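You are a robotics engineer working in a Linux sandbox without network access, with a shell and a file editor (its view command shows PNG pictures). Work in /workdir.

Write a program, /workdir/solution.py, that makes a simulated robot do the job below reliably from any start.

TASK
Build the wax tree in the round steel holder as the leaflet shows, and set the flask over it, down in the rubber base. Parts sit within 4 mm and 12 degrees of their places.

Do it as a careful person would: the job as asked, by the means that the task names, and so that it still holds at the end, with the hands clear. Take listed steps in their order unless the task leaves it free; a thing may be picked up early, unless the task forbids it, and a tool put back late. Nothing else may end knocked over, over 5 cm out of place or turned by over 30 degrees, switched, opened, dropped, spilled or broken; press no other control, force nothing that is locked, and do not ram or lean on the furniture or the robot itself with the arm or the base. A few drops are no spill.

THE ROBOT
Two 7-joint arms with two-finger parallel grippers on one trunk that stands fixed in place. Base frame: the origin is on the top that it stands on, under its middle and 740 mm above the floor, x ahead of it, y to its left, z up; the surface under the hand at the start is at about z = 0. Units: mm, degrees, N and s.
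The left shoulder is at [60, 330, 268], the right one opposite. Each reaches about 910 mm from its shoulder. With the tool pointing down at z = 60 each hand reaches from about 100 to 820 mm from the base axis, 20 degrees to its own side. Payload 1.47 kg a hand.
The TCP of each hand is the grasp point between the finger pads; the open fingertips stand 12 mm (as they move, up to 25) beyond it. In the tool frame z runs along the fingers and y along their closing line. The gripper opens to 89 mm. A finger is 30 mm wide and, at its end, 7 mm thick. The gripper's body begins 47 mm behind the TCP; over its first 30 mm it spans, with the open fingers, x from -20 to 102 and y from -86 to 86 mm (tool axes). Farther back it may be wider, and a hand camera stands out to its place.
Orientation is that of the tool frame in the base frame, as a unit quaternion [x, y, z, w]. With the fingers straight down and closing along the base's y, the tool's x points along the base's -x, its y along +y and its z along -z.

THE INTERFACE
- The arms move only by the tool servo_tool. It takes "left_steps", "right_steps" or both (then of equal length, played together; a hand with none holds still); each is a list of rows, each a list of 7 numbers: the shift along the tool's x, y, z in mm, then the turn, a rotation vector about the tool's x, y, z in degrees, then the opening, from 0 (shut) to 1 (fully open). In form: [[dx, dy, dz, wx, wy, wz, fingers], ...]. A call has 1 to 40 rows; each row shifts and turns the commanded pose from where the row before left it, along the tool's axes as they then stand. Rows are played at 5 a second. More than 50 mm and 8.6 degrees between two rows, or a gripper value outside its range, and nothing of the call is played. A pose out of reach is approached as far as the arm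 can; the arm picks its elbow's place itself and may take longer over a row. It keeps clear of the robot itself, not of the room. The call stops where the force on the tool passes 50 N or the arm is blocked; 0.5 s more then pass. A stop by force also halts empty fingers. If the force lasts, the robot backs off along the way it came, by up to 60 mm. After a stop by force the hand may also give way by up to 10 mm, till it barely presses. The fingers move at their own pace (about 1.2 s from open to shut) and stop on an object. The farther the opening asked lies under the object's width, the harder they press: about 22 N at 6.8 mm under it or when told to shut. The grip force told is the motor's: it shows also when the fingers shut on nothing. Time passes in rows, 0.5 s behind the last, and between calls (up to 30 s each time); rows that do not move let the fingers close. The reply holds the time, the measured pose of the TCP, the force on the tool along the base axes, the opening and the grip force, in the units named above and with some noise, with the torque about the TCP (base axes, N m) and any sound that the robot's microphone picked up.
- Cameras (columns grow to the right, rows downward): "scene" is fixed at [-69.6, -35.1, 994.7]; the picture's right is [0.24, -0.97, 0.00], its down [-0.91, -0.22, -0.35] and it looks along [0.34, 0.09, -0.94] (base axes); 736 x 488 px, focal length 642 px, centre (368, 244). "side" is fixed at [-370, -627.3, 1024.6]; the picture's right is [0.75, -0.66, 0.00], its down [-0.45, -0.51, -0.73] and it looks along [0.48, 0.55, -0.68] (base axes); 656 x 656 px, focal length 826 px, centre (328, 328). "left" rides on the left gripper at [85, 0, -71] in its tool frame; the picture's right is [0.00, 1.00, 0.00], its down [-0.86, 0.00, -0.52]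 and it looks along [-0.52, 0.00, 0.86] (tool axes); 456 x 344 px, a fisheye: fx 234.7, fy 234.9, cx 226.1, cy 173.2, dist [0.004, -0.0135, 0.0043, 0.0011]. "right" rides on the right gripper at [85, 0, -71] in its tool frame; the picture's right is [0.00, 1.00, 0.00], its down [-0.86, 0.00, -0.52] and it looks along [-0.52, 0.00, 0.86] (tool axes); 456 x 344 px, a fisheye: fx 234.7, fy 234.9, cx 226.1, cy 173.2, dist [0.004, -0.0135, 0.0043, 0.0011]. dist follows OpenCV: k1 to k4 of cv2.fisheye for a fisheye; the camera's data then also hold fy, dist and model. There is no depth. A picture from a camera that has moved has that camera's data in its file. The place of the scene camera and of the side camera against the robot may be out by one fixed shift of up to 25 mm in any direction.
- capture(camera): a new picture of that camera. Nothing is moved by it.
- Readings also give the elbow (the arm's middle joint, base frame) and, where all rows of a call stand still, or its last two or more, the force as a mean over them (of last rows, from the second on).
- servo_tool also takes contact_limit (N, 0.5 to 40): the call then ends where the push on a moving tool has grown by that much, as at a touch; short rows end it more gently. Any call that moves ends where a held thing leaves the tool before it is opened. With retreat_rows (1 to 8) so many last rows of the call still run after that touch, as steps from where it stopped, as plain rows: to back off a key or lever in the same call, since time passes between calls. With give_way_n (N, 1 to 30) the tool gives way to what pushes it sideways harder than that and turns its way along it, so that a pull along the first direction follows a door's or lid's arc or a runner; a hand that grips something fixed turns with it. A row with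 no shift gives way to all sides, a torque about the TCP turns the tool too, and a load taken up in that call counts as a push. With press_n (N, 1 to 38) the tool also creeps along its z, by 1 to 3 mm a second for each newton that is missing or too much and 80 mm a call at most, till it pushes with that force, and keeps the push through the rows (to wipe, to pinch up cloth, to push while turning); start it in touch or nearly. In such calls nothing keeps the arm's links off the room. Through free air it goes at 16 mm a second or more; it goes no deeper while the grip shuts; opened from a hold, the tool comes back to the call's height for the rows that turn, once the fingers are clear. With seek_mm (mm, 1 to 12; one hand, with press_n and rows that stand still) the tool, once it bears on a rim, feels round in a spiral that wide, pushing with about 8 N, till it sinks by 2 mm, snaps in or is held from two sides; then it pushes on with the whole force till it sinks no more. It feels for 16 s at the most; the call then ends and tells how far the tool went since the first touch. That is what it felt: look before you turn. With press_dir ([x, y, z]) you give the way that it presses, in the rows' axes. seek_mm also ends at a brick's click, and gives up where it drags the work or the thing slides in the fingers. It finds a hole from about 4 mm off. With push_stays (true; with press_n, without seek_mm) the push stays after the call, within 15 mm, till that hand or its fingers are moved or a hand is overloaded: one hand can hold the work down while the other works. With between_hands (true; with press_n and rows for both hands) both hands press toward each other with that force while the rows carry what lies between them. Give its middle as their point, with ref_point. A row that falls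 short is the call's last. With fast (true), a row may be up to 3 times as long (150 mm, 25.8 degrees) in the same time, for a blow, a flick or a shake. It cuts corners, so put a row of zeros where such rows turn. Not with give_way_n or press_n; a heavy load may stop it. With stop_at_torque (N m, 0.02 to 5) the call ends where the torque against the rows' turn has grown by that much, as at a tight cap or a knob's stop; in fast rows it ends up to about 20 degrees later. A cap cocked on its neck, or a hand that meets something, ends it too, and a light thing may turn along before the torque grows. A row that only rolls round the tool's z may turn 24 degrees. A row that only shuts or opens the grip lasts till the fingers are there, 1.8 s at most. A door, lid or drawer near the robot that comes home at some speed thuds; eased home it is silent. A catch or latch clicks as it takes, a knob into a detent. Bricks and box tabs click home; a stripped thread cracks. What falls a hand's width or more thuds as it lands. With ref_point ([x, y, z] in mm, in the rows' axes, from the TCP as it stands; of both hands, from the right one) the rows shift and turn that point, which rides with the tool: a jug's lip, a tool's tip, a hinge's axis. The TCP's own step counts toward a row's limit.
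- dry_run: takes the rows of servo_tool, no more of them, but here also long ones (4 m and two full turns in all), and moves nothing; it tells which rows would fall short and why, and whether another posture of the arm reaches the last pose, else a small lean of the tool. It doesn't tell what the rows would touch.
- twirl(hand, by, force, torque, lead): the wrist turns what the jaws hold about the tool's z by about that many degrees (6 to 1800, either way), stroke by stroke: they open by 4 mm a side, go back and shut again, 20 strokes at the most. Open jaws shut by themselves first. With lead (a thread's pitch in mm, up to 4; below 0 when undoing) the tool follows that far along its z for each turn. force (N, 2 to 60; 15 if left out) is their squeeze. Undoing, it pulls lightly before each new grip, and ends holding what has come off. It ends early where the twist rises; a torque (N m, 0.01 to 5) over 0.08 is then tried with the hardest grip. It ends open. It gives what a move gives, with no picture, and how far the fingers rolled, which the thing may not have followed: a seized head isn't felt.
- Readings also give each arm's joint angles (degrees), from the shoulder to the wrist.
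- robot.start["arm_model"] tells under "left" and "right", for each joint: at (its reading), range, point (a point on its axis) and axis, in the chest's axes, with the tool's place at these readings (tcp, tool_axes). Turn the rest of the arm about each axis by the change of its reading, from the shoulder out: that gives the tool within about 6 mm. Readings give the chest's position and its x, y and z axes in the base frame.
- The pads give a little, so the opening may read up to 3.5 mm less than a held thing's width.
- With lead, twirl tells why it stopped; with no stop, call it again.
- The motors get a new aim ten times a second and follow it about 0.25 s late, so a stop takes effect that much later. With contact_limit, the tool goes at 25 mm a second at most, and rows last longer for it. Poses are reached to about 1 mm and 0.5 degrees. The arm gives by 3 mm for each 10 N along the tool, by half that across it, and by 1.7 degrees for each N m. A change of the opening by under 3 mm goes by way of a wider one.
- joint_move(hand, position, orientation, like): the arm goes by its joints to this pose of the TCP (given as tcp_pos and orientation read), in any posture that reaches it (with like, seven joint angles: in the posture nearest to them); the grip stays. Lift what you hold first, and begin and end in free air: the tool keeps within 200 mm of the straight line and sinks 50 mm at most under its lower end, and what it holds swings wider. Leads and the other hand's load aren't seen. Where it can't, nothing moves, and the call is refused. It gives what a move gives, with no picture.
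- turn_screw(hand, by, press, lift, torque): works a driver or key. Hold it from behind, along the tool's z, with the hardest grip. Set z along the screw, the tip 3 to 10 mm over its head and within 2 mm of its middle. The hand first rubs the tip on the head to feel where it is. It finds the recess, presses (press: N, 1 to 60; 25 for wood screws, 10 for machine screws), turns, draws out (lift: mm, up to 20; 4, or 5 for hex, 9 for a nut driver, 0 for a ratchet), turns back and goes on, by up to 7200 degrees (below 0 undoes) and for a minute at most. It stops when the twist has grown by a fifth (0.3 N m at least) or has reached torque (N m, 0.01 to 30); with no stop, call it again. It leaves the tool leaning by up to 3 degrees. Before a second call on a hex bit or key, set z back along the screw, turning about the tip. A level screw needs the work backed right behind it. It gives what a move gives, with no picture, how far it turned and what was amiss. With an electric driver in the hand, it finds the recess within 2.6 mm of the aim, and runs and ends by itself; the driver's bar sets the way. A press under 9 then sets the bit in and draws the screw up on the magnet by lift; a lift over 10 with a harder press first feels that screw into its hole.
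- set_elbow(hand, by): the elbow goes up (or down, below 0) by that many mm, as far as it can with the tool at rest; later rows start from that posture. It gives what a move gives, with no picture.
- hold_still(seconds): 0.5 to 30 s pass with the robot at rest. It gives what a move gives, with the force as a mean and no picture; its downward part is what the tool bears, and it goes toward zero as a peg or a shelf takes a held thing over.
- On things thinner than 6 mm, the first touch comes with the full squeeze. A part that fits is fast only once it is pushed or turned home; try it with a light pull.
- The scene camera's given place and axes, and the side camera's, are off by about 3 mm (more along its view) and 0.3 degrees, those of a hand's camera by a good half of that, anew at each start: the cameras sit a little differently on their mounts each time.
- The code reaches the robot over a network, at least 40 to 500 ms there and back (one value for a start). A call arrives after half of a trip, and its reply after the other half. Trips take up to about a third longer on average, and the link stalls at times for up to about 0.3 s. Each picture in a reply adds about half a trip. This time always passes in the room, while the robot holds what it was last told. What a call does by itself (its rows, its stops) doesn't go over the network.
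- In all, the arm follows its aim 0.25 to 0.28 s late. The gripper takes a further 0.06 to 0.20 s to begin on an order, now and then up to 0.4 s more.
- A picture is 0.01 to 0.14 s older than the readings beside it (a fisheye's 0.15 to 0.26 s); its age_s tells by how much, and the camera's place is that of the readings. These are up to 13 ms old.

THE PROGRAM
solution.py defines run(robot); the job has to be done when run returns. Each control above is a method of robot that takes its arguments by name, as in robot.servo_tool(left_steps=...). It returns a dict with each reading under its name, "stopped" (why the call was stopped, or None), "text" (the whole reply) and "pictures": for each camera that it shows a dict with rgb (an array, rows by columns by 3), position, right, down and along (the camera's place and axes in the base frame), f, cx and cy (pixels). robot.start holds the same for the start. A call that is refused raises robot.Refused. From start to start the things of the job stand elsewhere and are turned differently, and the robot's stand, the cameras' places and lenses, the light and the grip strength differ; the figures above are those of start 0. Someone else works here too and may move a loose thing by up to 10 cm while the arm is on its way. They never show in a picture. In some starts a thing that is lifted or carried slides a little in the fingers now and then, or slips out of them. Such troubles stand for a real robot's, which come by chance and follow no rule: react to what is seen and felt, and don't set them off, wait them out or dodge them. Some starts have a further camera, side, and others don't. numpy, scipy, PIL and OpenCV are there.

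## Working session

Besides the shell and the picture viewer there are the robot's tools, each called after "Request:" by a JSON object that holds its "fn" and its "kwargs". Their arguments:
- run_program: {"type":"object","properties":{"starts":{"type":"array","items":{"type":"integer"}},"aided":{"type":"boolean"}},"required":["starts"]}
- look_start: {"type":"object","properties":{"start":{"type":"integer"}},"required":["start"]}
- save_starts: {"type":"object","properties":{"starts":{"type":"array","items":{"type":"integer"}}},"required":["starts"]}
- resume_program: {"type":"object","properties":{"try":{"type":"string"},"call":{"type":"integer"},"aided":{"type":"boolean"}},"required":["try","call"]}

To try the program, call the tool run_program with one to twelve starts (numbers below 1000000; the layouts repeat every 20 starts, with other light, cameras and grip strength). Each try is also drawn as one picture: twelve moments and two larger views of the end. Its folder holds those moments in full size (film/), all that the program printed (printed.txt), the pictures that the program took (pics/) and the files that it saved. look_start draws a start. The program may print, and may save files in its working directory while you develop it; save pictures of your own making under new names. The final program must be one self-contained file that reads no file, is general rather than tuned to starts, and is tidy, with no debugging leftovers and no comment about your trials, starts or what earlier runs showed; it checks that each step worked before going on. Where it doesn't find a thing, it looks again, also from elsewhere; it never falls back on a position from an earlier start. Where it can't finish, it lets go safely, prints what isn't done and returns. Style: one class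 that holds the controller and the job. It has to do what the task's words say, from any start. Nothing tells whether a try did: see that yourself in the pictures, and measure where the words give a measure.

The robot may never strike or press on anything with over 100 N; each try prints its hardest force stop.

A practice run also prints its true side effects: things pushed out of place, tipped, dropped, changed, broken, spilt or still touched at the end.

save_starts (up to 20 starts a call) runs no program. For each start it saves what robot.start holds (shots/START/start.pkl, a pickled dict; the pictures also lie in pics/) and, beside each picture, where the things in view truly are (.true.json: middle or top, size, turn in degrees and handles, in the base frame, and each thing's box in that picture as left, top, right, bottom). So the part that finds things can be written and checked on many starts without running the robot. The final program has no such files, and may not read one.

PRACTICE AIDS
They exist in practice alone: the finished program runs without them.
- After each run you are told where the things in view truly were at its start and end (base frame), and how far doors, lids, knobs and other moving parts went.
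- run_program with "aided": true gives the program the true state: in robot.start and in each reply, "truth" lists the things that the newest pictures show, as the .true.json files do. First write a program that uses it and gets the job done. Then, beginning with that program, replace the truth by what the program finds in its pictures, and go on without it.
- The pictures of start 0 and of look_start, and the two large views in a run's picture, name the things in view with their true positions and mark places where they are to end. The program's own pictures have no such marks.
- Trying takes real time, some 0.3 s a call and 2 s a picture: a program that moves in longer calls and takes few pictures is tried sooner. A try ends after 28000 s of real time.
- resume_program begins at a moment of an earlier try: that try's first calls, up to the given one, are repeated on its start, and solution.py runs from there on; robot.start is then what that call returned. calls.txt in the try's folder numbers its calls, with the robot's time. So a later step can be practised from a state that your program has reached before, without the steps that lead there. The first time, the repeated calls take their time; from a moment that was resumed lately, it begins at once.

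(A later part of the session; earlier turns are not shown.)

View /workdir/runs/042_start700/film.png

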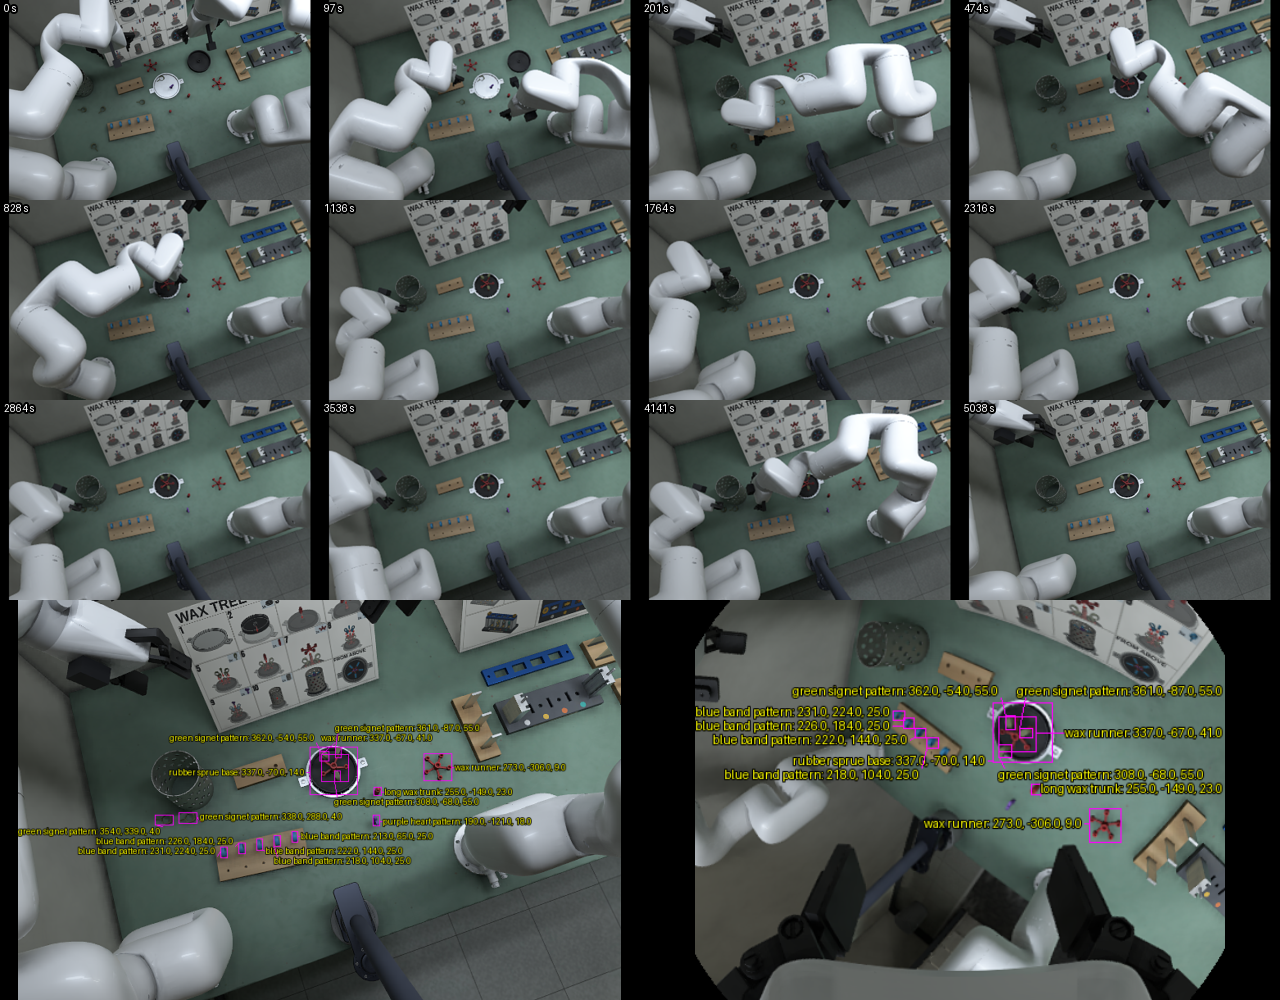

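```bash
cd /workdir; cat src/9_job.py src/7_plan.py
```

```text
    # ------------------------------------------------------------ the job

    def loose(self, kind=None):
        return [t for t in self.things if not t.fixed and t.kind != "rack" and kind in (None, t.kind)]

    def strays(self, seat):
        """What lies in the holder and has to go first; before the base comes, also what lies against it."""
        def is_stray(part):
            nearest = norm((skin_of(part) - self.holder)[:, :2], axis=1).min()
            return nearest < (48 if seat.kind != "base" else 72 if is_lying(part) else 62)

        return [part for part in self.loose() if part.kind not in ROUND and is_stray(part)]

    def is_shut_in(self, part):
        """Whether a part lies under a runner or a seated ring, which lifting it would upset."""
        roofs = [skin_of(t) for t in self.things
                 if t is not part and (t.kind == "runner" or (t.fixed and t.kind in RINGS))]
        roof = np.concatenate([np.zeros((0, 3)), *roofs])
        roof = roof[roof[:, 2] > max(middle_of(part)[2] + 3, 25), :2]
        return part.vague or (len(roof) > 0 and cKDTree(roof).query(skin_of(part)[:, :2])[0].min() < 2.5)

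    def unseat(self):
        """Frees the topmost part to be taken off, since there is work to do under it."""
        part = self.tree.pop(self.top_seats()[-1].name)
        part.fixed, part.score = False, 1

    def choose(self, parts, seat):
        """The move that brings one of the parts furthest towards the seat, or None."""
        parts = sorted(parts, key=lambda part: norm(middle_of(part) - self.holder))
        for sets in itertools.zip_longest(*(self.goal_sets(part, seat) for part in parts), fillvalue=[]):
            moves = []
            for part, goals in zip(parts, sets):
                if goals and not any(move.cost < 170 for move in moves):
                    moves += filter(None, [self.plan(part, goals)])
            if moves:
                return min(moves, key=lambda move: move.cost)
        return None

    def resists(self, part):
        """Whether a lying part has been reached for several times in vain."""
        return is_lying(part) and sum(norm(T[:3, 3] - middle_of(part)) < 45 for _, T in self.failed) > 2

    def fetch(self, seat):
        """Picks up a part for the seat, or one that first has to be put elsewhere."""
        strays = self.strays(seat)
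        parts = strays or self.loose(seat.kind)
        if not strays and any(s.name in self.tree and not s.radius for s in SEATS[SEATS.index(seat):]):
            return self.unseat()
        if not parts:
            self.search()
            if not self.loose(seat.kind):
                self.vain_searches += 1
                raise Setback(f"no {seat.kind} is to be seen")
            return
        for part in filter(self.is_unclear, parts):
            return self.examine(part)
        if any(part.kind in RINGS and not self.rack_goals(part) for part in parts):
            self.find_holes()
        move = self.choose(itertools.filterfalse(self.is_shut_in if strays else self.resists, parts), seat)
        if move:
            for part in filter(self.is_shut_in, strays):
                part.examined = False
            return self.pick(move)
        if strays and "short trunk" in self.tree:
            return self.unseat()
        part = parts[self.random.integers(len(parts))]
        stuck, self.failed = self.resists(part) or (is_lying(part) and not self.failed), []
        move = stuck and part.examined and self.plan_drag(part)
        if move:
            return self.drag(move)
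        self.examine(part)
        raise Setback(f"there is no way to grip the {part.kind}")

    def advance(self, seat):
        """Takes the next step towards filling a seat; tells whether it is filled."""
        holding = [hand for hand in HANDS if self.load[hand]]
        if holding:
            self.deliver(holding[0], seat)
        elif seat.name not in self.tree:
            self.fetch(seat)
        elif self.is_askew(seat):
            self.square_up(seat)
        else:
            return True
        return False

    def recover(self):
        """After a setback: notes what has slipped out, checks the tree if that may have suffered, and searches."""
        self.readings = self.robot.hold_still(seconds=0.5)
        for hand, load in self.load.items():
            if load and self.holds(hand):
                load.setbacks += 1
            elif load:
                self.lost[load.kind] = apply(self.tool(hand), middle_of(load)) * [1, 1, 0]
                self.load[hand], self.shaken = None, True
                self.rise(hand, np.clip(SHAPES[load.kind].height + 70 - self.tool(hand)[2, 3], 40, 100))
        if self.shaken:
            self.shaken = False
            if "flask" in self.missing():
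                self.search()
            self.review()
            self.search()

    def fill(self, seat):
        """Works on a seat until it is filled, and first on earlier ones that have become empty."""
        trouble, present = f"the {seat.name} would not stay in place", seat
        for _ in range(200):
            present = next((s for s in SEATS[:SEATS.index(present)] if s.name not in self.tree), present)
            try:
                if self.advance(present):
                    if present is seat:
                        return
                    present = seat
            except Exception as setback:
                trouble = setback
                    self.recover()
            if self.readings["time_s"] > PATIENCE or self.vain_searches > 2:
                break
        raise Setback(trouble)

    def review(self):
        """Checks the tree from several sides: what is out of its seat is loose again, what has turned is noted."""
        seats = self.top_seats()
        if not seats or any(norm(flask.T[:3, 3] - self.holder) < 50 for flask in self.loose("flask")):
            return
        for hand in filter(self.load.get, HANDS):
            self.park(hand)
        first = self.tree[seats[0].name]
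        views = self.look_round(first.T[:3, 3] + 20 * Z, 3, 260 if first.kind == "flask" else 170)
        if not views:
            return
        self.refit(seats[0].name, *views)
        covered_rings = [seat for seat in SEATS if seat.radius and seat not in seats and first.kind != "flask"]
        for seat in seats + covered_rings:
            part = self.tree.get(seat.name)
            if not part or not self.confirm(seat, views):
                continue
            if seat.kind == "flask":
                T = best_fit("flask", [part.T, shifted(part.T, 12 * Z)], views, FREE)
                if T[2, 3] > part.T[2, 3] + 3 or angle(T[:3, 2], Z) > 3:
                    part.T, part.fixed = T, False
                    del self.tree[seat.name]
            elif seat in seats and seat.kind in (*RINGS, "heart"):
                T = best_fit(part.kind, [part.T], views, ROCKING)
                part.T = pose(rz(heading(T[:, 0])), part.T[:3, 3])

    def build(self, stage):
        for checked in (False, False, True):
            for seat in stage:
                self.fill(seat)
            if checked:
                return
            self.review()
            self.search()
            if all(seat.name in self.tree for seat in SEATS[:SEATS.index(stage[-1]) + 1]) and not any(
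                    map(self.is_askew, stage)):
                return

    def empty(self, hand):
        """Puts down what the hand still holds: on a free spot, or else where it is."""
        for _ in range(3):
            with contextlib.suppress(Setback):
                if self.load[hand]:
                    self.deliver(hand, None)
        if self.load[hand]:
            self.slide(hand, shifted(self.aim[hand], -self.foot(hand)[2] * Z), step=10, contact_limit=2)
            self.let_go(hand)

    def work(self):
        try:
            self.survey()
            for stage in STAGES:
                self.build(stage)
        except Exception as setback:
            print(f"Stopped: {setback}. Not done:", ", ".join(s.name for s in SEATS if s.name not in self.tree))
        for hand in HANDS:
            self.empty(hand)
        for hand in HANDS:
            with contextlib.suppress(Setback):
                self.park(hand)


def run(robot):
    WaxTreeJob(robot).work()
    # ------------------------------------------------------------ choosing grips

    def place_of(self, seat):
        """Where a part's foot belongs, on its support as that now stands."""
        way = seat.yaw + self.bearing(seat.on) if seat.radius else 0
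        return self.tree[seat.on].T[:3, 3] + rz(way) @ [seat.radius, 0, seat.height]

    @staticmethod
    def yaw_error(seat, T):
        return 0 if seat.yaw is None else wrap(heading(T[:, 0]) - seat.yaw, SHAPES[seat.kind].period)

    def seat_goals(self, seat):
        """The poses in which a part may go into its seat. The heart can be turned afterwards."""
        step = {"runner": 72, "flask": 18, "long trunk": 18}.get(seat.kind, 180 if seat.radius else 30)
        poses = [pose(rz((seat.yaw or 0) + yaw), self.place_of(seat)) for yaw in range(0, 360, step)]
        return [new_goal(T, 90 * (abs(self.yaw_error(seat, T)) > 1), EXACT if seat.radius else FAIR,
                         seat.depth, seat, OVER_TREE if seat.kind == "flask" else 55) for T in poses]

    def rack_goals(self, thing):
        """Poses well down in the free holes of the rack, where a ring can be gripped anew from above."""
        room, goals = self.room_without(thing), []
        room = cKDTree(room[room[:, 2] > 15.5, :2])
        for hole in self.holes if thing.kind in RINGS else ():
            free = room.query(hole[:2])[0]
            cost = 0.15 * norm(hole - [330, 100, 0]) + 4 * max(0, 28 - free) + max(0, 150 - norm(hole))
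            if free > 17:
                goals += [new_goal(pose(rz(yaw), hole - 5.2 * Z), cost, FAIR, 5.2) for yaw in range(0, 360, 30)]
        return goals

    def table_goals(self, thing):
        """Poses just over free spots of the mat, from where the thing is easily taken up again."""
        model, room = SHAPES[thing.kind], self.room_without(thing)
        spots = np.stack(np.meshgrid(np.arange(190.0, 500, 15), np.arange(-300.0, 420, 15), [0]), -1)
        spots = spots.reshape(-1, 3)
        free = cKDTree(room[:, :2]).query(spots[:, :2])[0] - model.size
        cost = 0.2 * norm(spots - MAT_MIDDLE, axis=1) + 3 * np.maximum(0, 45 - free)
        cost[(free < 15) | (norm(spots - self.holder, axis=1) < 85 + model.size)] = np.inf
        leans = [0] * (thing.kind not in RINGS)
        leans += [LYING[thing.kind], -LYING[thing.kind]] if thing.kind in LYING else []
        goals, known = [], {}
        as_it_is = [DOWN @ thing.T[:3, :3]] if thing.hold else [thing.T[:3, :3]] * int(is_lying(thing))
        attitudes = [rx(lean) for lean in leans] + as_it_is
        for _ in range(5):
            k = cost.argmin()
            for (n, R), yaw in itertools.product(enumerate(attitudes), range(0, 360, 30) if cost[k] < np.inf else ()):
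                T = self.resting(thing.kind, rz(yaw) @ R, spots[k])
                extra = 900 if n == len(leans) else leans[n] and self.righting_cost(thing.kind, T, room, known)
                extra += 200 * any(alike(T, A, 30, 25) for A in self.awkward)
                goals.append(new_goal(shifted(T, 3 * Z), cost[k] + extra))
            cost[norm(spots - spots[k], axis=1) < 90] = np.inf
        return goals

    def righting_cost(self, kind, T, room, known):
        """How hard it is to grip a lying part so that it can be set upright."""
        holds = [grasp for grasp in HOLDS[kind] if grasp.grade == FAIR and grasp.cost == 30
                 and grasp.grip[2, 2] < 0 and T[2, :3] @ grasp.grip[2, :3] < 0]
        ways = [self.access(hand, T @ inv(grasp.grip), grasp.opening, room, 55, known)
                for grasp in holds for hand in HANDS]
        return min((way.cost for way in ways if way), default=500)

    def goal_sets(self, part, seat):
        """Where a part may go, the most useful places first."""
        if part.kind == seat.kind and all(stray is part for stray in self.strays(seat)):
            yield self.seat_goals(seat)
        yield self.rack_goals(part)
        yield self.table_goals(part)

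    @staticmethod
    def way_out(T):
        """The steepest direction along the pads."""
        way = Z - T[:3, 1] * T[2, 1]
        return way / norm(way)

    def tightness(self, T, opening, room, rise):
        """What the lack of room costs when the hand comes down to T; infinite where it would touch."""
        boxes, way = hand_boxes(opening), self.way_out(T)
        spare = np.where(np.arange(len(boxes)) < 4, 0, 2.5)
        if (self.hand_gaps(T, boxes, room) <= spare).any():
            return np.inf
        gap = min((self.hand_gaps(shifted(T, up * way), boxes, room) - spare).min()
                  for up in (3, *range(15, rise, 20)))
        gap = min(gap, self.hand_gaps(shifted(T, rise * way), hand_boxes(LOOKING), room).min() - 4)
        return 12 * max(0, 3.5 - gap) ** 2 if gap > 0.3 else np.inf

    def access(self, hand, T, opening, room, rise, known):
        """The postures at and above a tool pose, with their cost; `known` keeps earlier answers."""
        key = (opening, rise, (T.round(2) + 0).tobytes())
        if key not in known:
            known[key] = self.tightness(T, opening, room, rise)
        if (hand, key) not in known:
            known[hand, key] = self.approach(hand, T, opening, rise, known[key]) if known[key] < np.inf else None
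        return known[hand, key]

    def approach(self, hand, T, opening, rise, extra):
        """Close to its own foot the arm hovers a little behind the pose. Poses that have failed are shunned."""
        failures = [F for by, F in self.failed if by == hand and alike(F, T, 30, 181)]
        repeats = sum(alike(F, T, 12, 15) for F in failures)
        extra += 30 * len(failures) + 100 * repeats + 80 * (rise < 55)
        found = list(zip(*self.postures(hand, T, opening)))[:20:4] if repeats < 2 else ()
        for back, (q, cost) in itertools.product((0, 24), found):
            above = self.posture_near(hand, shifted(T, (rise - 0.7 * back) * self.way_out(T) - back * T[:3, 2]), q)
            gap = 0 if above is None else self.arm_gaps(hand, above, PARKED, LOOKING)[0]
            if gap > 0:
                return SimpleNamespace(at=q, above=above, rise=rise, cost=cost + extra + back + 2 * max(0, 20 - gap))
        return None

    def best_goal(self, hand, grasp, grip, goals, known):
        """The cheapest goal for a part that is held so, as (cost, goal, access), or None.

        At a socket the camera should be over the runner.
        """
        best = None
        for goal in sorted(goals, key=lambda goal: goal.cost):
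            T = goal.T @ inv(grip)
            cost = goal.cost + 150 * (T[:3, 0] @ goal.outward > 0)
            if T[2, 2] < -0.35 and grasp.grade >= goal.grade and (best is None or cost + 50 < best[0]):
                way = self.access(hand, T, grasp.opening, self.room, goal.rise, known)
                if way and (best is None or cost + way.cost < best[0]):
                    best = cost + way.cost, goal, way
        return best

    def plan(self, thing, goals):
        """The cheapest hand and hold that bring a thing to one of the goals, or None."""
        best, lowest, room, tried, known = None, np.inf, self.room_without(thing), {}, {}
        least = min(goal.cost for goal in goals) + 35
        rise = OVER_TREE if thing.kind == "flask" and norm(thing.T[:2, 3] - self.holder[:2]) < 50 else 55
        for grasp, hand in itertools.product(sorted(HOLDS[thing.kind], key=lambda grasp: grasp.cost), HANDS):
            T = thing.T @ inv(grasp.grip)
            if T[2, 2] > -0.35 or abs(T[2, 1]) > 0.6 or grasp.cost + 35 + least > lowest or all(
                    grasp.grade < goal.grade or goal.T[2, :3] @ grasp.grip[2, :3] > -0.35 for goal in goals):
                continue
            way = self.access(hand, T, grasp.opening, room, rise, tried)
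            if not way and grasp.grade == ROUGH:
                way = self.access(hand, T, grasp.opening, room, 35, tried)
            if way and grasp.cost + way.cost + least < lowest:
                placing = self.best_goal(hand, grasp, grasp.grip, goals, known)
                if placing and grasp.cost + way.cost + placing[0] < lowest:
                    lowest = grasp.cost + way.cost + placing[0]
                    best = SimpleNamespace(thing=thing, hand=hand, hold=grasp, way=way, goal=placing[1], cost=lowest)
        return best

    def plan_turn(self, part, goal):
        """The cheapest hand and hold that turn a part in its seat without a change of posture, or None."""
        room, known, moves = self.room_without(part), {}, []
        for grasp, hand in itertools.product(HOLDS[part.kind], HANDS):
            start, end = part.T @ inv(grasp.grip), goal @ inv(grasp.grip)
            way = start[2, 2] < -0.99 and self.access(hand, start, grasp.opening, room, 55, known)
            if way:
                roll = wrap(heading(part.T[:, 0]) - heading(goal[:, 0])) * MIRROR[hand][1, 1]
                q = self.posture_near(hand, end, way.at + roll * np.eye(7)[6])
                if q is not None and abs(q[6]) < 165:
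                    cost = way.cost + 40 * self.is_parked(hand) + 0.3 * abs(q[6])
                    moves.append(SimpleNamespace(thing=part, hand=hand, hold=grasp, way=way, cost=cost))
        return min(moves, key=lambda move: move.cost, default=None)

    def plan_drag(self, thing):
        """Where a fingertip can be set on a lying part to draw it into the open, or None."""
        room, skin, known, moves = self.room_without(thing), skin_of(thing), {}, []
        others = cKDTree(room[room[:, 2] > skin[:, 2].min() + 1.5, :2])
        top = np.array([*middle_of(thing)[:2], skin[:, 2].max()])
        for way, far in itertools.product(rz(np.arange(0, 360, 20)) @ X, (DRAG, DRAG / 3)):
            free = [others.query((skin + share * far * way)[:, :2])[0].min() for share in (0, 0.1, 0.25, 0.5, 0.75, 1)]
            if min(free) > min(free[0], 2) - 0.5:
                cost = 0.2 * norm(top + far * way - MAT_MIDDLE) - min(free[-1], 50) - far
                moves.append((cost + self.random.uniform(0, 6), far * way))
        for _, shift in sorted(moves, key=lambda move: move[0])[:4]:
            options = []
            for hand, yaw, tilt in itertools.product(HANDS, range(0, 360, 30), (0, 30, -30, 50, -50)):
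                touch = hold(inv(thing.T) @ pose(rz(yaw), top), tilt, 0, 0, 0, BY_EDGES, ROUGH)
                T = thing.T @ inv(touch.grip)
                ways = [self.access(hand, shifted(T, by), 0, room, 35, known) for by in (0, shift)]
                if all(ways) and abs(ways[0].at - ways[1].at).max() < 30:
                    options.append(SimpleNamespace(thing=thing, hand=hand, hold=touch, way=ways[0], shift=shift,
                                                   cost=ways[0].cost + ways[1].cost))
            if options:
                return min(options, key=lambda option: option.cost)
        return None
```

```bash
cd /workdir; cat src/8_handle.py src/2b_holds.py
```

```text
    # ------------------------------------------------------------ handling

    def check_reach(self, hand, T):
        """Asks the robot whether it would follow a straight move."""
        reply = self.robot.dry_run(**{hand + "_steps": self.rows(hand, self.aim[hand], T, 10)})
        if "fall short" in reply["text"]:
            self.failed.append((hand, T))
            raise Setback(f"the {hand} arm cannot reach down there")

    def rise(self, hand, by=55):
        T = self.aim[hand]
        self.slide(hand, shifted(T, by * self.way_out(T)), step=10)

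    def close_on(self, move):
        """Comes down on a thing from above it, and grips it."""
        hand, thing, grasp = move.hand, move.thing, move.hold
        T = thing.T @ inv(grasp.grip)
        way = self.way_out(T)
        if self.tightness(T, grasp.opening, self.room_without(thing), move.way.rise) == np.inf:
            raise Setback(f"there is no room to grip the {thing.kind}")
        self.check_reach(hand, T)
        self.set_jaws(hand, grasp.opening, still=0)
        touched = self.steer(hand, shifted(T, 20 * way), grasp.contact) or self.slide(
            hand, shifted(self.aim[hand], (T[2, 3] - self.tool(hand)[2, 3]) * way), step=3, contact_limit=3)
        if self.tool(hand)[2, 3] - T[2, 3] < (2 if touched else 3):
            if touched:
                self.rise(hand, 0.5)
            self.set_jaws(hand, 0)
            if abs(self.opening(hand) - grasp.width) < 2:
                off = inv(self.tool(hand)) @ thing.T - grasp.grip
                return shifted(grasp.grip, off[:3, 3] * [1, 0, 1])
        self.failed.append((hand, T))
        self.shaken |= len(self.tree) > 2 and norm(T[:2, 3] - self.holder[:2]) < 70
        thing.views, thing.examined, thing.score = [], False, 0
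        self.withdraw(hand, grasp, move.way.rise)
        raise Setback(f"the {thing.kind} was not gripped")

    def hover(self, move):
        """Brings the empty hand over a thing, and looks."""
        if self.jaws[move.hand] != LOOKING:
            self.set_jaws(move.hand, LOOKING, still=0)
        self.travel(move.hand, move.way.above, [move.way.at])
        return self.look(move.hand)

    def withdraw(self, hand, grasp, by=55):
        self.set_jaws(hand, grasp.opening)
        self.rise(hand, by)
        self.set_jaws(hand, LOOKING, still=0)

    @staticmethod
    def is_unclear(thing):
        """Whether a thing should be looked at from several sides before it is gripped."""
        return not thing.examined and (thing.leans or thing.score < (0.8 if is_lying(thing) else 0.55))

    def sight(self, move, blind=False):
        """Brings the empty hand over a loose thing and makes sure that it still lies there, if that can be seen."""
        thing = move.thing
        before, view = thing.T, self.hover(move)
        self.take_stock([view], middle_of(thing), 130)
        if not blind and not self.sightings(thing, [view]):
            self.failed.append((move.hand, thing.T @ inv(move.hold.grip)))
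            raise Setback(f"the {thing.kind} is hidden from the hand")
        if all(thing is not t for t in self.things) or not alike(before, thing.T, 8, 15) or self.is_unclear(thing):
            raise Setback(f"the {thing.kind} has moved")

    def drag(self, move):
        """Draws a lying part into the open with the tips of the shut fingers."""
        hand, thing = move.hand, move.thing
        self.sight(move, blind=True)
        T = thing.T @ inv(move.hold.grip)
        self.check_reach(hand, T)
        self.set_jaws(hand, 0)
        if not self.steer(hand, shifted(T, 10 * Z), move.hold.contact):
            self.slide(hand, shifted(T, -6 * Z), step=1.5, contact_limit=3)
            self.press(hand, 2, 0 * X)
            self.press(hand, 2, move.shift)
        self.withdraw(hand, move.hold)
        self.give_up(thing)
        self.search()

    def pick(self, move):
        hand, thing = move.hand, move.thing
        self.sight(move)
        load = new_thing(thing.kind, self.close_on(move))
        load.hold, load.width, load.setbacks = move.hold, self.opening(hand), 0
        load.unsure = move.goal.depth > 0 and move.hold.slack != BY_SHAFT and thing.kind != "flask"
        self.load[hand] = load
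        self.awkward += [thing.T] * (move.goal.depth == 0)
        self.forget(thing)
        self.survey_room()
        self.rise(hand, move.way.rise)
        self.check_held(hand)

    def holds(self, hand):
        return self.opening(hand) > 1

    def check_held(self, hand):
        load = self.load[hand]
        if not self.holds(hand):
            raise Setback(f"the {load.kind} slipped out")
        if abs(self.opening(hand) - load.width) > 2.5 and load.setbacks < HOPELESS:
            load.setbacks = HOPELESS
            raise Setback(f"the {load.kind} has turned in the fingers")

    def foot(self, hand):
        return (self.tool(hand) @ self.load[hand].T)[:3, 3]

    def let_go(self, hand):
        load = self.load[hand]
        thing = new_thing(load.kind, self.tool(hand) @ load.T)
        self.load[hand] = None
        self.things.append(thing)
        self.withdraw(hand, load.hold)
        return thing

    def deliver(self, hand, seat):
        """Takes the held part to its seat or, where that cannot be, to the rack or a free spot."""
        load = self.load[hand]
        hopeful = seat and load.setbacks < HOPELESS
        if hopeful and load.unsure:
            self.show(hand)
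        for goals in self.goal_sets(load, seat) if hopeful else [self.table_goals(load)]:
            best = self.best_goal(hand, load.hold, load.T, goals, {})
            if best:
                _, goal, way = best
                self.travel(hand, way.above, [way.at])
                self.check_held(hand)
                return self.insert(hand, goal) if goal.depth else self.set_down(hand, goal)
        raise Setback(f"there is no place for the {load.kind}")

    def set_down(self, hand, goal):
        T = shifted(goal.T @ inv(self.load[hand].T), -6 * Z)
        self.check_reach(hand, T)
        if not self.slide(hand, shifted(T, 16 * Z), step=10, contact_limit=3):
            self.slide(hand, T, step=2, contact_limit=2.5)
        self.check_held(hand)
        self.leave_loose(hand, goal)

    def leave_loose(self, hand, goal):
        thing = self.let_go(hand)
        thing.T = self.resting(thing.kind, goal.T[:3, :3], middle_of(thing))
        self.take_stock([self.look(hand)], middle_of(thing), 60)

    def insert(self, hand, goal):
        """Puts the held part into a hole of the rack or into its seat, and lets go."""
        load, seat, view = self.load[hand], goal.seat, self.look(hand)
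        self.check_grip(hand, view)
        if not seat:
            goal.T = shifted(goal.T, self.follow_rack(goal.T[:3, 3], view))
        elif load.kind not in ROUND:
            if self.refit(seat.on, view) < 0.36 and self.tree[seat.on].kind == "runner" and not load.setbacks:
                self.shaken = True
                raise Setback(f"the {seat.on} does not stand as it did")
            goal.T = pose(goal.T[:3, :3], self.place_of(seat))
        self.check_reach(hand, goal.T @ inv(load.T))
        if not (self.socket_in(hand, goal) if seat and seat.radius else self.press_in(hand, goal)):
            load.unsure, self.shaken = load.kind not in ROUND, bool(seat) and load.setbacks > 0
            self.holes = [hole for hole in self.holes if norm((hole - goal.T[:3, 3])[:2]) > 5]
            self.rise(hand, goal.rise)
            raise Setback(f"the {load.kind} did not go in")
        if not seat:
            return self.leave_loose(hand, goal)
        self.tree[seat.name] = part = self.let_go(hand)
        part.fixed, part.T = True, pose(rz(heading(part.T[:, 0])), self.place_of(seat))
        self.inspect(hand, seat)

    def press_in(self, hand, goal):
        """Feels for the mouth of a hole and pushes the part home; tells whether it got there.

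        A part that sticks on the way in is worked down. So is one that lands on a rim which cannot give way.
        """
        load = self.load[hand]
        T, foot = goal.T @ inv(load.T), load.T[:3, 3]
        firm = goal.seat and self.tree[goal.seat.on].kind in ROUND

        def left():
            self.check_held(hand)
            return self.foot(hand)[2] - goal.T[2, 3]

        for probe in PROBES[:1] if load.kind == "flask" else PROBES:
            self.steer(hand, shifted(T, probe + (goal.depth + 2.5) * Z), foot)
            for force in (3, 5):
                if left() > 1 and (force == 3 or goal.seat or left() < goal.depth - 0.7):
                    self.slide(hand, shifted(self.aim[hand], -(left() + 0.5 + 0.3 * force) * Z),
                               step=0.2 * force, contact_limit=force)
            if goal.seat and 1 < left() < goal.depth + (3 if firm else -0.7):
                self.press(hand, 9, 0 * X, seek_mm=3)
            if left() < (6 if load.kind == "flask" else 2):
                there = left() > -3.5 and norm((self.foot(hand) - goal.T[:3, 3])[:2]) < 7
                return there and (firm or not goal.seat or self.is_borne(hand))
            if left() > goal.depth + 3:
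                return False
            self.slide(hand, shifted(self.aim[hand], (goal.depth + 2.5 - left()) * Z), step=3)
        return False

    def is_borne(self, hand):
        """Whether the held part meets its support when it is pushed a little farther."""
        return self.slide(hand, shifted(self.aim[hand], -3 * Z), step=0.6, contact_limit=2.5)

    def socket_in(self, hand, goal):
        """Lowers a ring into its socket, and turns the runner to its bearing with it.

        The runner is too light to be felt: a stem that lands on the rim tips it instead. On the
        outer rim that brings the hole under the stem, so the aim is a little outside the middle.
        """
        load, seat = self.load[hand], goal.seat
        T, foot, runner = goal.T @ inv(load.T), load.T[:3, 3], self.tree[seat.on]
        for outside in (0.7, 1.5, 0):
            if self.steer(hand, shifted(T, outside * goal.outward + (seat.depth + 1.5) * Z), foot):
                return False
            self.slide(hand, shifted(self.aim[hand], (goal.T[2, 3] + 3 - self.foot(hand)[2]) * Z), step=1)
            if self.stance(seat.on, self.look(hand))[0] < 4.5:
                break
            self.slide(hand, shifted(self.aim[hand], (seat.depth - 1) * Z), step=1)
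        else:
            return False
        self.follow(seat.on, pose(rz(heading(runner.T[:, 0]) - self.bearing(seat.on)), runner.T[:3, 3]))
        self.slide(hand, shifted(self.aim[hand], self.place_of(seat) + 0.5 * Z - self.foot(hand)), step=1)
        self.check_held(hand)
        return True

    def bearing(self, name):
        """How far a runner is turned from where the leaflet shows it."""
        return wrap(heading(self.tree[name].T[:, 0]) - 180, 72)

    def inspect(self, hand, seat):
        """Checks that the part stands in its seat, after the hand has left it."""
        view = self.look(hand)
        self.refit(seat.on if seat.radius else seat.name, view)
        if not self.confirm(seat, [view]):
            self.shaken = True
            raise Setback(f"the {seat.name} is not in its place")

    def is_askew(self, seat):
        off = abs(self.yaw_error(seat, self.tree[seat.name].T))
        if seat.radius:
            return off > 6 or (seat.name.endswith("5") and abs(self.bearing(seat.on)) > 2.5)
        return off > (10 if seat.kind == "runner" else 5)

    def square_up(self, seat):
        """Turns a part in its seat; a ring takes its runner along to the right bearing."""
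        part = self.tree[seat.name]
        support = self.tree[seat.on]
        R = rz(heading(part.T[:, 0]) - self.yaw_error(seat, part.T))
        place = support.T[:3, 3] + rz(seat.yaw) @ [seat.radius, 0, seat.height]
        move = self.plan_turn(part, pose(R, place))
        if move is None:
            raise Setback(f"the {seat.name} cannot be turned")
        hand = move.hand
        self.refit(seat.on if seat.radius else seat.name, self.hover(move))
        grip = self.close_on(move)
        self.slide(hand, shifted(pose(R, place) @ inv(grip), 0.3 * Z), step=2, contact_limit=8)
        turned = self.tool(hand) @ grip
        self.withdraw(hand, move.hold)
        if seat.radius:
            self.follow(seat.on, pose(rz(heading(support.T[:, 0]) - self.bearing(seat.on)), support.T[:3, 3]))
        part.T = pose(rz(heading(turned[:, 0])), self.place_of(seat))
        self.inspect(hand, seat)

# ---------------------------------------------------------------- grips and seats

# How exactly a hold controls its part: to move it aside, to set it in a firm hole, in a loose socket.
ROUGH, FAIR, EXACT = range(3)


def hold(frame, tilt, width, below, gap, slack, grade, cost=0):
    """A way to grip a part. The frame lies at the point to be gripped, z up, y along the closing line.

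    The fingers reach `below` under that point; tilted, they do so with one corner. The result's
    grip is the part's pose in the tool frame.
    """
    R, a = tool_axes(0, tilt), np.radians(abs(tilt))
    inset = below / (np.sin(a) + np.cos(a))
    contact = np.array([np.sign(tilt) * (15 - inset), 0, finger_reach(width) - inset])
    return SimpleNamespace(grip=inv(frame @ pose(R, -R @ contact)), contact=contact, width=width,
                           opening=width + 2 * gap, slack=slack, grade=grade, cost=cost)


def upright_holds(tips, width, gap, yaw_step=180, slack=BY_SHAFT):
    return [hold(pose(rz(yaw), (tips + 6) * Z), tilt, width, 6, gap, slack, EXACT, 2 * abs(tilt))
            for yaw in range(0, 360, yaw_step) for tilt in (0, 22, -22, 38, -38)]


def lying_frames(height):
    for up, along in itertools.product((Y, -Y), (Z, -Z)):
        yield pose(np.array([along, np.cross(up, along), up]).T, height * Z)


def lying_holds(height, width, below):
    return [hold(frame, tilt, width, below, 3, BY_EDGES, FAIR, 30 + abs(abs(tilt) - 45))
            for frame in lying_frames(height) for tilt in (0, 25, -25, 35, -35, 45, -45, 55, -55, 62, -62)]


def ring_holds(kind):
    """Holds for a lying ring: across it, askew across it, by its stem, by its wall or, on edge, by its faces."""
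    centre, inner, _, _ = RINGS[kind]
    holds = lying_holds(centre + 0.2, 23.2, 3.4)
    for frame, way, tilt in itertools.product(lying_frames(centre), (25, -25), (0, 40, -40)):
        holds.append(hold(frame @ pose(rz(way)), tilt, 23.5, 3.2, 3, BY_EDGES, ROUGH, 60))
    for frame, tilt in itertools.product(lying_frames(7), (32, -32, 45, -45, 58, -58)):
        holds.append(hold(frame, tilt, 4, 1.4, 3, BY_EDGES, ROUGH, 130))
    for a, up, along in itertools.product((0, 45, -45, 90, -90, 130, -130), (Y, -Y), (X, -X)):
        outer, half_width = ring_cut(kind, a)
        point = (inner - 0.9 + outer) / 2 * Z + (half_width - 2) * up
        frame = pose(ry(a), centre * Z) @ pose(np.array([along, np.cross(up, along), up]).T, point)
        width, below = outer - inner + 0.9, min(half_width - 0.4, 3.6)
        holds += [hold(frame, tilt, width, below, 2.6, BY_EDGES, ROUGH, 110 + 2 * abs(abs(tilt) - 45))
                  for tilt in (33, -33, 45, -45, 58, -58)]
    for a, yaw in itertools.product((60, -60, 90, -90, 120, -120), (0, 180)):
        frame = pose(ry(a), centre * Z) @ pose(rz(yaw), 6 * Z)
        holds.append(hold(frame, 0, 2 * ring_cut(kind, max(0, abs(a) - 90))[1], 6, 3, BY_EDGES, ROUGH, 120))
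    skin = SHAPES[kind].skin
    return [grasp for grasp in holds if box_gaps(hand_boxes(grasp.opening), apply(grasp.grip, skin)).min() > 0.8]


# Seen from the side, a held part appears this much farther from the hand's own camera than it is.
GAUGE_OFFSET = np.array([0.3, 0, -0.45])
# The opening of an empty hand that hovers over its work: wide enough to look between the fingers.
LOOKING = 50
# After so many setbacks a part is put down and gripped anew; after so many seconds the job is given up.
HOPELESS, PATIENCE = 4, 5000
# How far the flask is lifted to clear the tree.
OVER_TREE = 140
# Where both hands work most easily, and how far a part is drawn that lies too close to something.
MAT_MIDDLE, DRAG = np.array([330, 30, 0]), 40
HOLDS = {
    "base": upright_holds(7, 16, 5, 30),
    "short trunk": upright_holds(10, 11.9, 4, 30) + lying_holds(14, 11.9, 4.5),
    "long trunk": upright_holds(32, 11.9, 3, 18) + lying_holds(34, 11.9, 4.5),
    "runner": upright_holds(8.5, 14.5, 2.75, 18),
    "heart": upright_holds(27.4, 5.8, 3, slack=BY_FACES) + lying_holds(30, 23.6, 2.6),
    "signet": upright_holds(31, 10.5, 2.5, slack=BY_TAPER) + ring_holds("signet"),
    "band": upright_holds(24, 8.8, 3, slack=BY_FACES) + ring_holds("band"),
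    "flask": [hold(pose(rz(yaw)) @ pose(p=(0, 47.8 * side, 106)), 0, 4.4, 6, 4, BY_WALL, EXACT)
              for yaw in range(0, 360, 18) for side in (1, -1)]}


def new_seat(name, kind, on, height, depth, yaw=None, radius=0):
    """A part's place on another: its height there, how deep it goes in, its turn, its distance from the axis."""
    return SimpleNamespace(name=name, kind=kind, on=on, height=height, depth=depth, yaw=yaw, radius=radius)


def ring_seats(kind, runner):
    """The sockets in an order that keeps the loose runner in balance."""
    return [new_seat(f"{kind} {k + 1}", kind, runner, 2.6, 8, yaw, SOCKET_CIRCLE)
            for k, yaw in enumerate((36, 180, -36, 108, -108))]


SEATS = [new_seat("rubber base", "base", "holder", 4, 6),
         new_seat("short trunk", "short trunk", "rubber base", 9.3, 7),
         new_seat("lower runner", "runner", "short trunk", 19.2, 7.8, 180),
         *ring_seats("signet", "lower runner"),
         new_seat("long trunk", "long trunk", "lower runner", 10.2, 7.8),
         new_seat("upper runner", "runner", "long trunk", 37.2, 7.8, 180),
         *ring_seats("band", "upper runner"),
         new_seat("heart", "heart", "upper runner", 10.2, 7.8, 90),
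         new_seat("flask", "flask", "rubber base", 5, 14)]
# After each stage the tree is checked, since the next one closes it in.
STAGES = SEATS[:8], SEATS[8:-1], SEATS[-1:]
# Where a part's foot is tried, from the aimed place, when it lands on the rim of its hole.
PROBES = [0 * X, *(1.3 * rz(a) @ X for a in (0, 180, 120, 300, 60, 240))]


def new_goal(T, cost, grade=ROUGH, depth=0, seat=None, rise=55):
    """A pose for a part: on the mat, in a hole of some depth, or in its seat."""
    outward = rz(seat.yaw) @ X if seat and seat.radius else 0 * X
    return SimpleNamespace(T=T, cost=cost, grade=grade, depth=depth, seat=seat, rise=rise, outward=outward)
```

```bash
cd /workdir; wc -l runs/042_start700/calls.txt; awk '{print}' runs/042_start700/calls.txt | sed -n '560,760p' | cut -c1-170
```

```text
2662 runs/042_start700/calls.txt
560 760.7 s capture
561 760.9 s dry_run
562 763.3 s servo_tool
563 765.3 s servo_tool
564 766.4 s hold_still
565 766.5 s capture
566 768.0 s servo_tool
567 769.2 s servo_tool
568 771.0 s servo_tool
569 772.4 s servo_tool
570 773.5 s hold_still
571 773.6 s capture
572 785.3 s joint_move
573 786.5 s joint_move
574 787.6 s joint_move
575 788.8 s joint_move
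576 790.7 s joint_move
577 792.1 s joint_move
578 793.3 s joint_move
579 794.7 s servo_tool
580 795.8 s hold_still
581 795.9 s capture
582 796.1 s dry_run
583 797.7 s servo_tool
584 799.0 s servo_tool
585 801.0 s servo_tool
586 802.4 s servo_tool
587 803.8 s servo_tool
588 810.0 s joint_move
589 811.8 s joint_move
590 813.7 s joint_move
591 815.0 s joint_move
592 816.0 s joint_move
593 817.1 s hold_still
594 818.7 s servo_tool
595 821.0 s joint_move
596 823.2 s servo_tool
597 824.3 s hold_still
598 824.4 s capture
599 826.1 s joint_move
600 827.7 s joint_move
601 829.4 s joint_move
602 831.0 s joint_move
603 832.0 s hold_still
604 832.1 s capture
605 833.8 s joint_move
606 835.4 s joint_move
607 836.5 s hold_still
608 836.6 s capture
609 839.9 s joint_move
610 841.0 s hold_still
611 841.1 s capture
612 842.9 s joint_move
613 844.6 s joint_move
614 845.7 s hold_still
615 845.8 s capture
616 848.0 s joint_move
617 849.1 s hold_still
618 849.2 s capture
619 863.5 s joint_move
620 864.6 s joint_move
621 865.8 s joint_move
622 866.9 s joint_move
623 868.0 s joint_move
624 869.1 s joint_move
625 870.2 s joint_move
626 871.4 s joint_move
627 872.5 s joint_move
628 873.6 s hold_still
629 873.7 s capture
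630 875.1 s joint_move
631 876.6 s joint_move
632 878.0 s joint_move
633 879.4 s joint_move
634 880.9 s joint_move
635 882.2 s joint_move
636 883.6 s joint_move
637 885.5 s joint_move
638 886.5 s joint_move
639 887.6 s hold_still
640 887.7 s capture
641 889.0 s hold_still
642 903.3 s joint_move
643 904.9 s joint_move
644 906.5 s joint_move
645 907.6 s hold_still
646 907.7 s capture
647 908.9 s joint_move
648 910.5 s joint_move
649 912.2 s joint_move
650 913.1 s joint_move
651 914.1 s joint_move
652 915.2 s hold_still
653 915.3 s capture
654 916.5 s joint_move
655 917.4 s joint_move
656 919.4 s joint_move
657 921.4 s joint_move
658 923.4 s joint_move
659 924.8 s joint_move
660 925.9 s joint_move
661 927.0 s joint_move
662 928.0 s joint_move
663 929.1 s hold_still
664 929.2 s capture
665 930.5 s hold_still
666 943.5 s joint_move
667 944.6 s hold_still
668 944.6 s capture
669 946.1 s joint_move
670 948.5 s joint_move
671 950.1 s joint_move
672 951.3 s joint_move
673 952.4 s joint_move
674 953.6 s joint_move
675 954.7 s hold_still
676 954.8 s capture
677 956.1 s hold_still
678 969.2 s joint_move
679 970.3 s hold_still
680 970.4 s capture
681 972.6 s joint_move
682 973.9 s joint_move
683 975.3 s joint_move
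684 976.8 s joint_move
685 978.0 s joint_move
686 979.0 s joint_move
687 980.1 s hold_still
688 980.2 s capture
689 981.5 s hold_still
690 995.2 s joint_move
691 996.3 s hold_still
692 996.4 s capture
693 997.8 s joint_move
694 1000.1 s joint_move
695 1001.7 s joint_move
696 1002.9 s joint_move
697 1004.1 s joint_move
698 1005.1 s joint_move
699 1006.2 s hold_still
700 1006.3 s capture
701 1007.5 s hold_still
702 1021.4 s joint_move
703 1022.5 s hold_still
704 1022.6 s capture
705 1023.9 s joint_move
706 1025.1 s joint_move
707 1026.3 s joint_move
708 1027.5 s joint_move
709 1028.7 s joint_move
710 1029.9 s joint_move
711 1031.5 s joint_move
712 1033.0 s joint_move
713 1034.2 s joint_move
714 1035.3 s hold_still
715 1035.4 s capture
716 1036.6 s hold_still
717 1051.1 s joint_move
718 1052.2 s hold_still
719 1052.3 s capture
720 1054.0 s joint_move
721 1056.4 s joint_move
722 1057.9 s joint_move
723 1059.2 s joint_move
724 1060.6 s joint_move
725 1061.6 s joint_move
726 1062.7 s hold_still
727 1062.8 s capture
728 1064.1 s hold_still
729 1078.7 s joint_move
730 1079.8 s hold_still
731 1079.9 s capture
732 1081.2 s joint_move
733 1082.5 s joint_move
734 1083.8 s joint_move
735 1085.0 s joint_move
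736 1086.2 s joint_move
737 1087.4 s joint_move
738 1089.0 s joint_move
739 1090.6 s joint_move
740 1091.5 s joint_move
741 1092.7 s hold_still
742 1092.7 s capture
743 1094.0 s hold_still
744 1108.8 s joint_move
745 1109.9 s hold_still
746 1110.0 s capture
747 1111.7 s joint_move
748 1114.1 s joint_move
749 1115.6 s joint_move
750 1116.8 s joint_move
751 1118.0 s joint_move
752 1119.0 s joint_move
753 1120.1 s hold_still
754 1120.2 s capture
755 1121.5 s hold_still
756 1136.2 s joint_move
757 1137.3 s hold_still
758 1137.4 s capture
759 1138.9 s joint_move
760 1140.2 s joint_move
```

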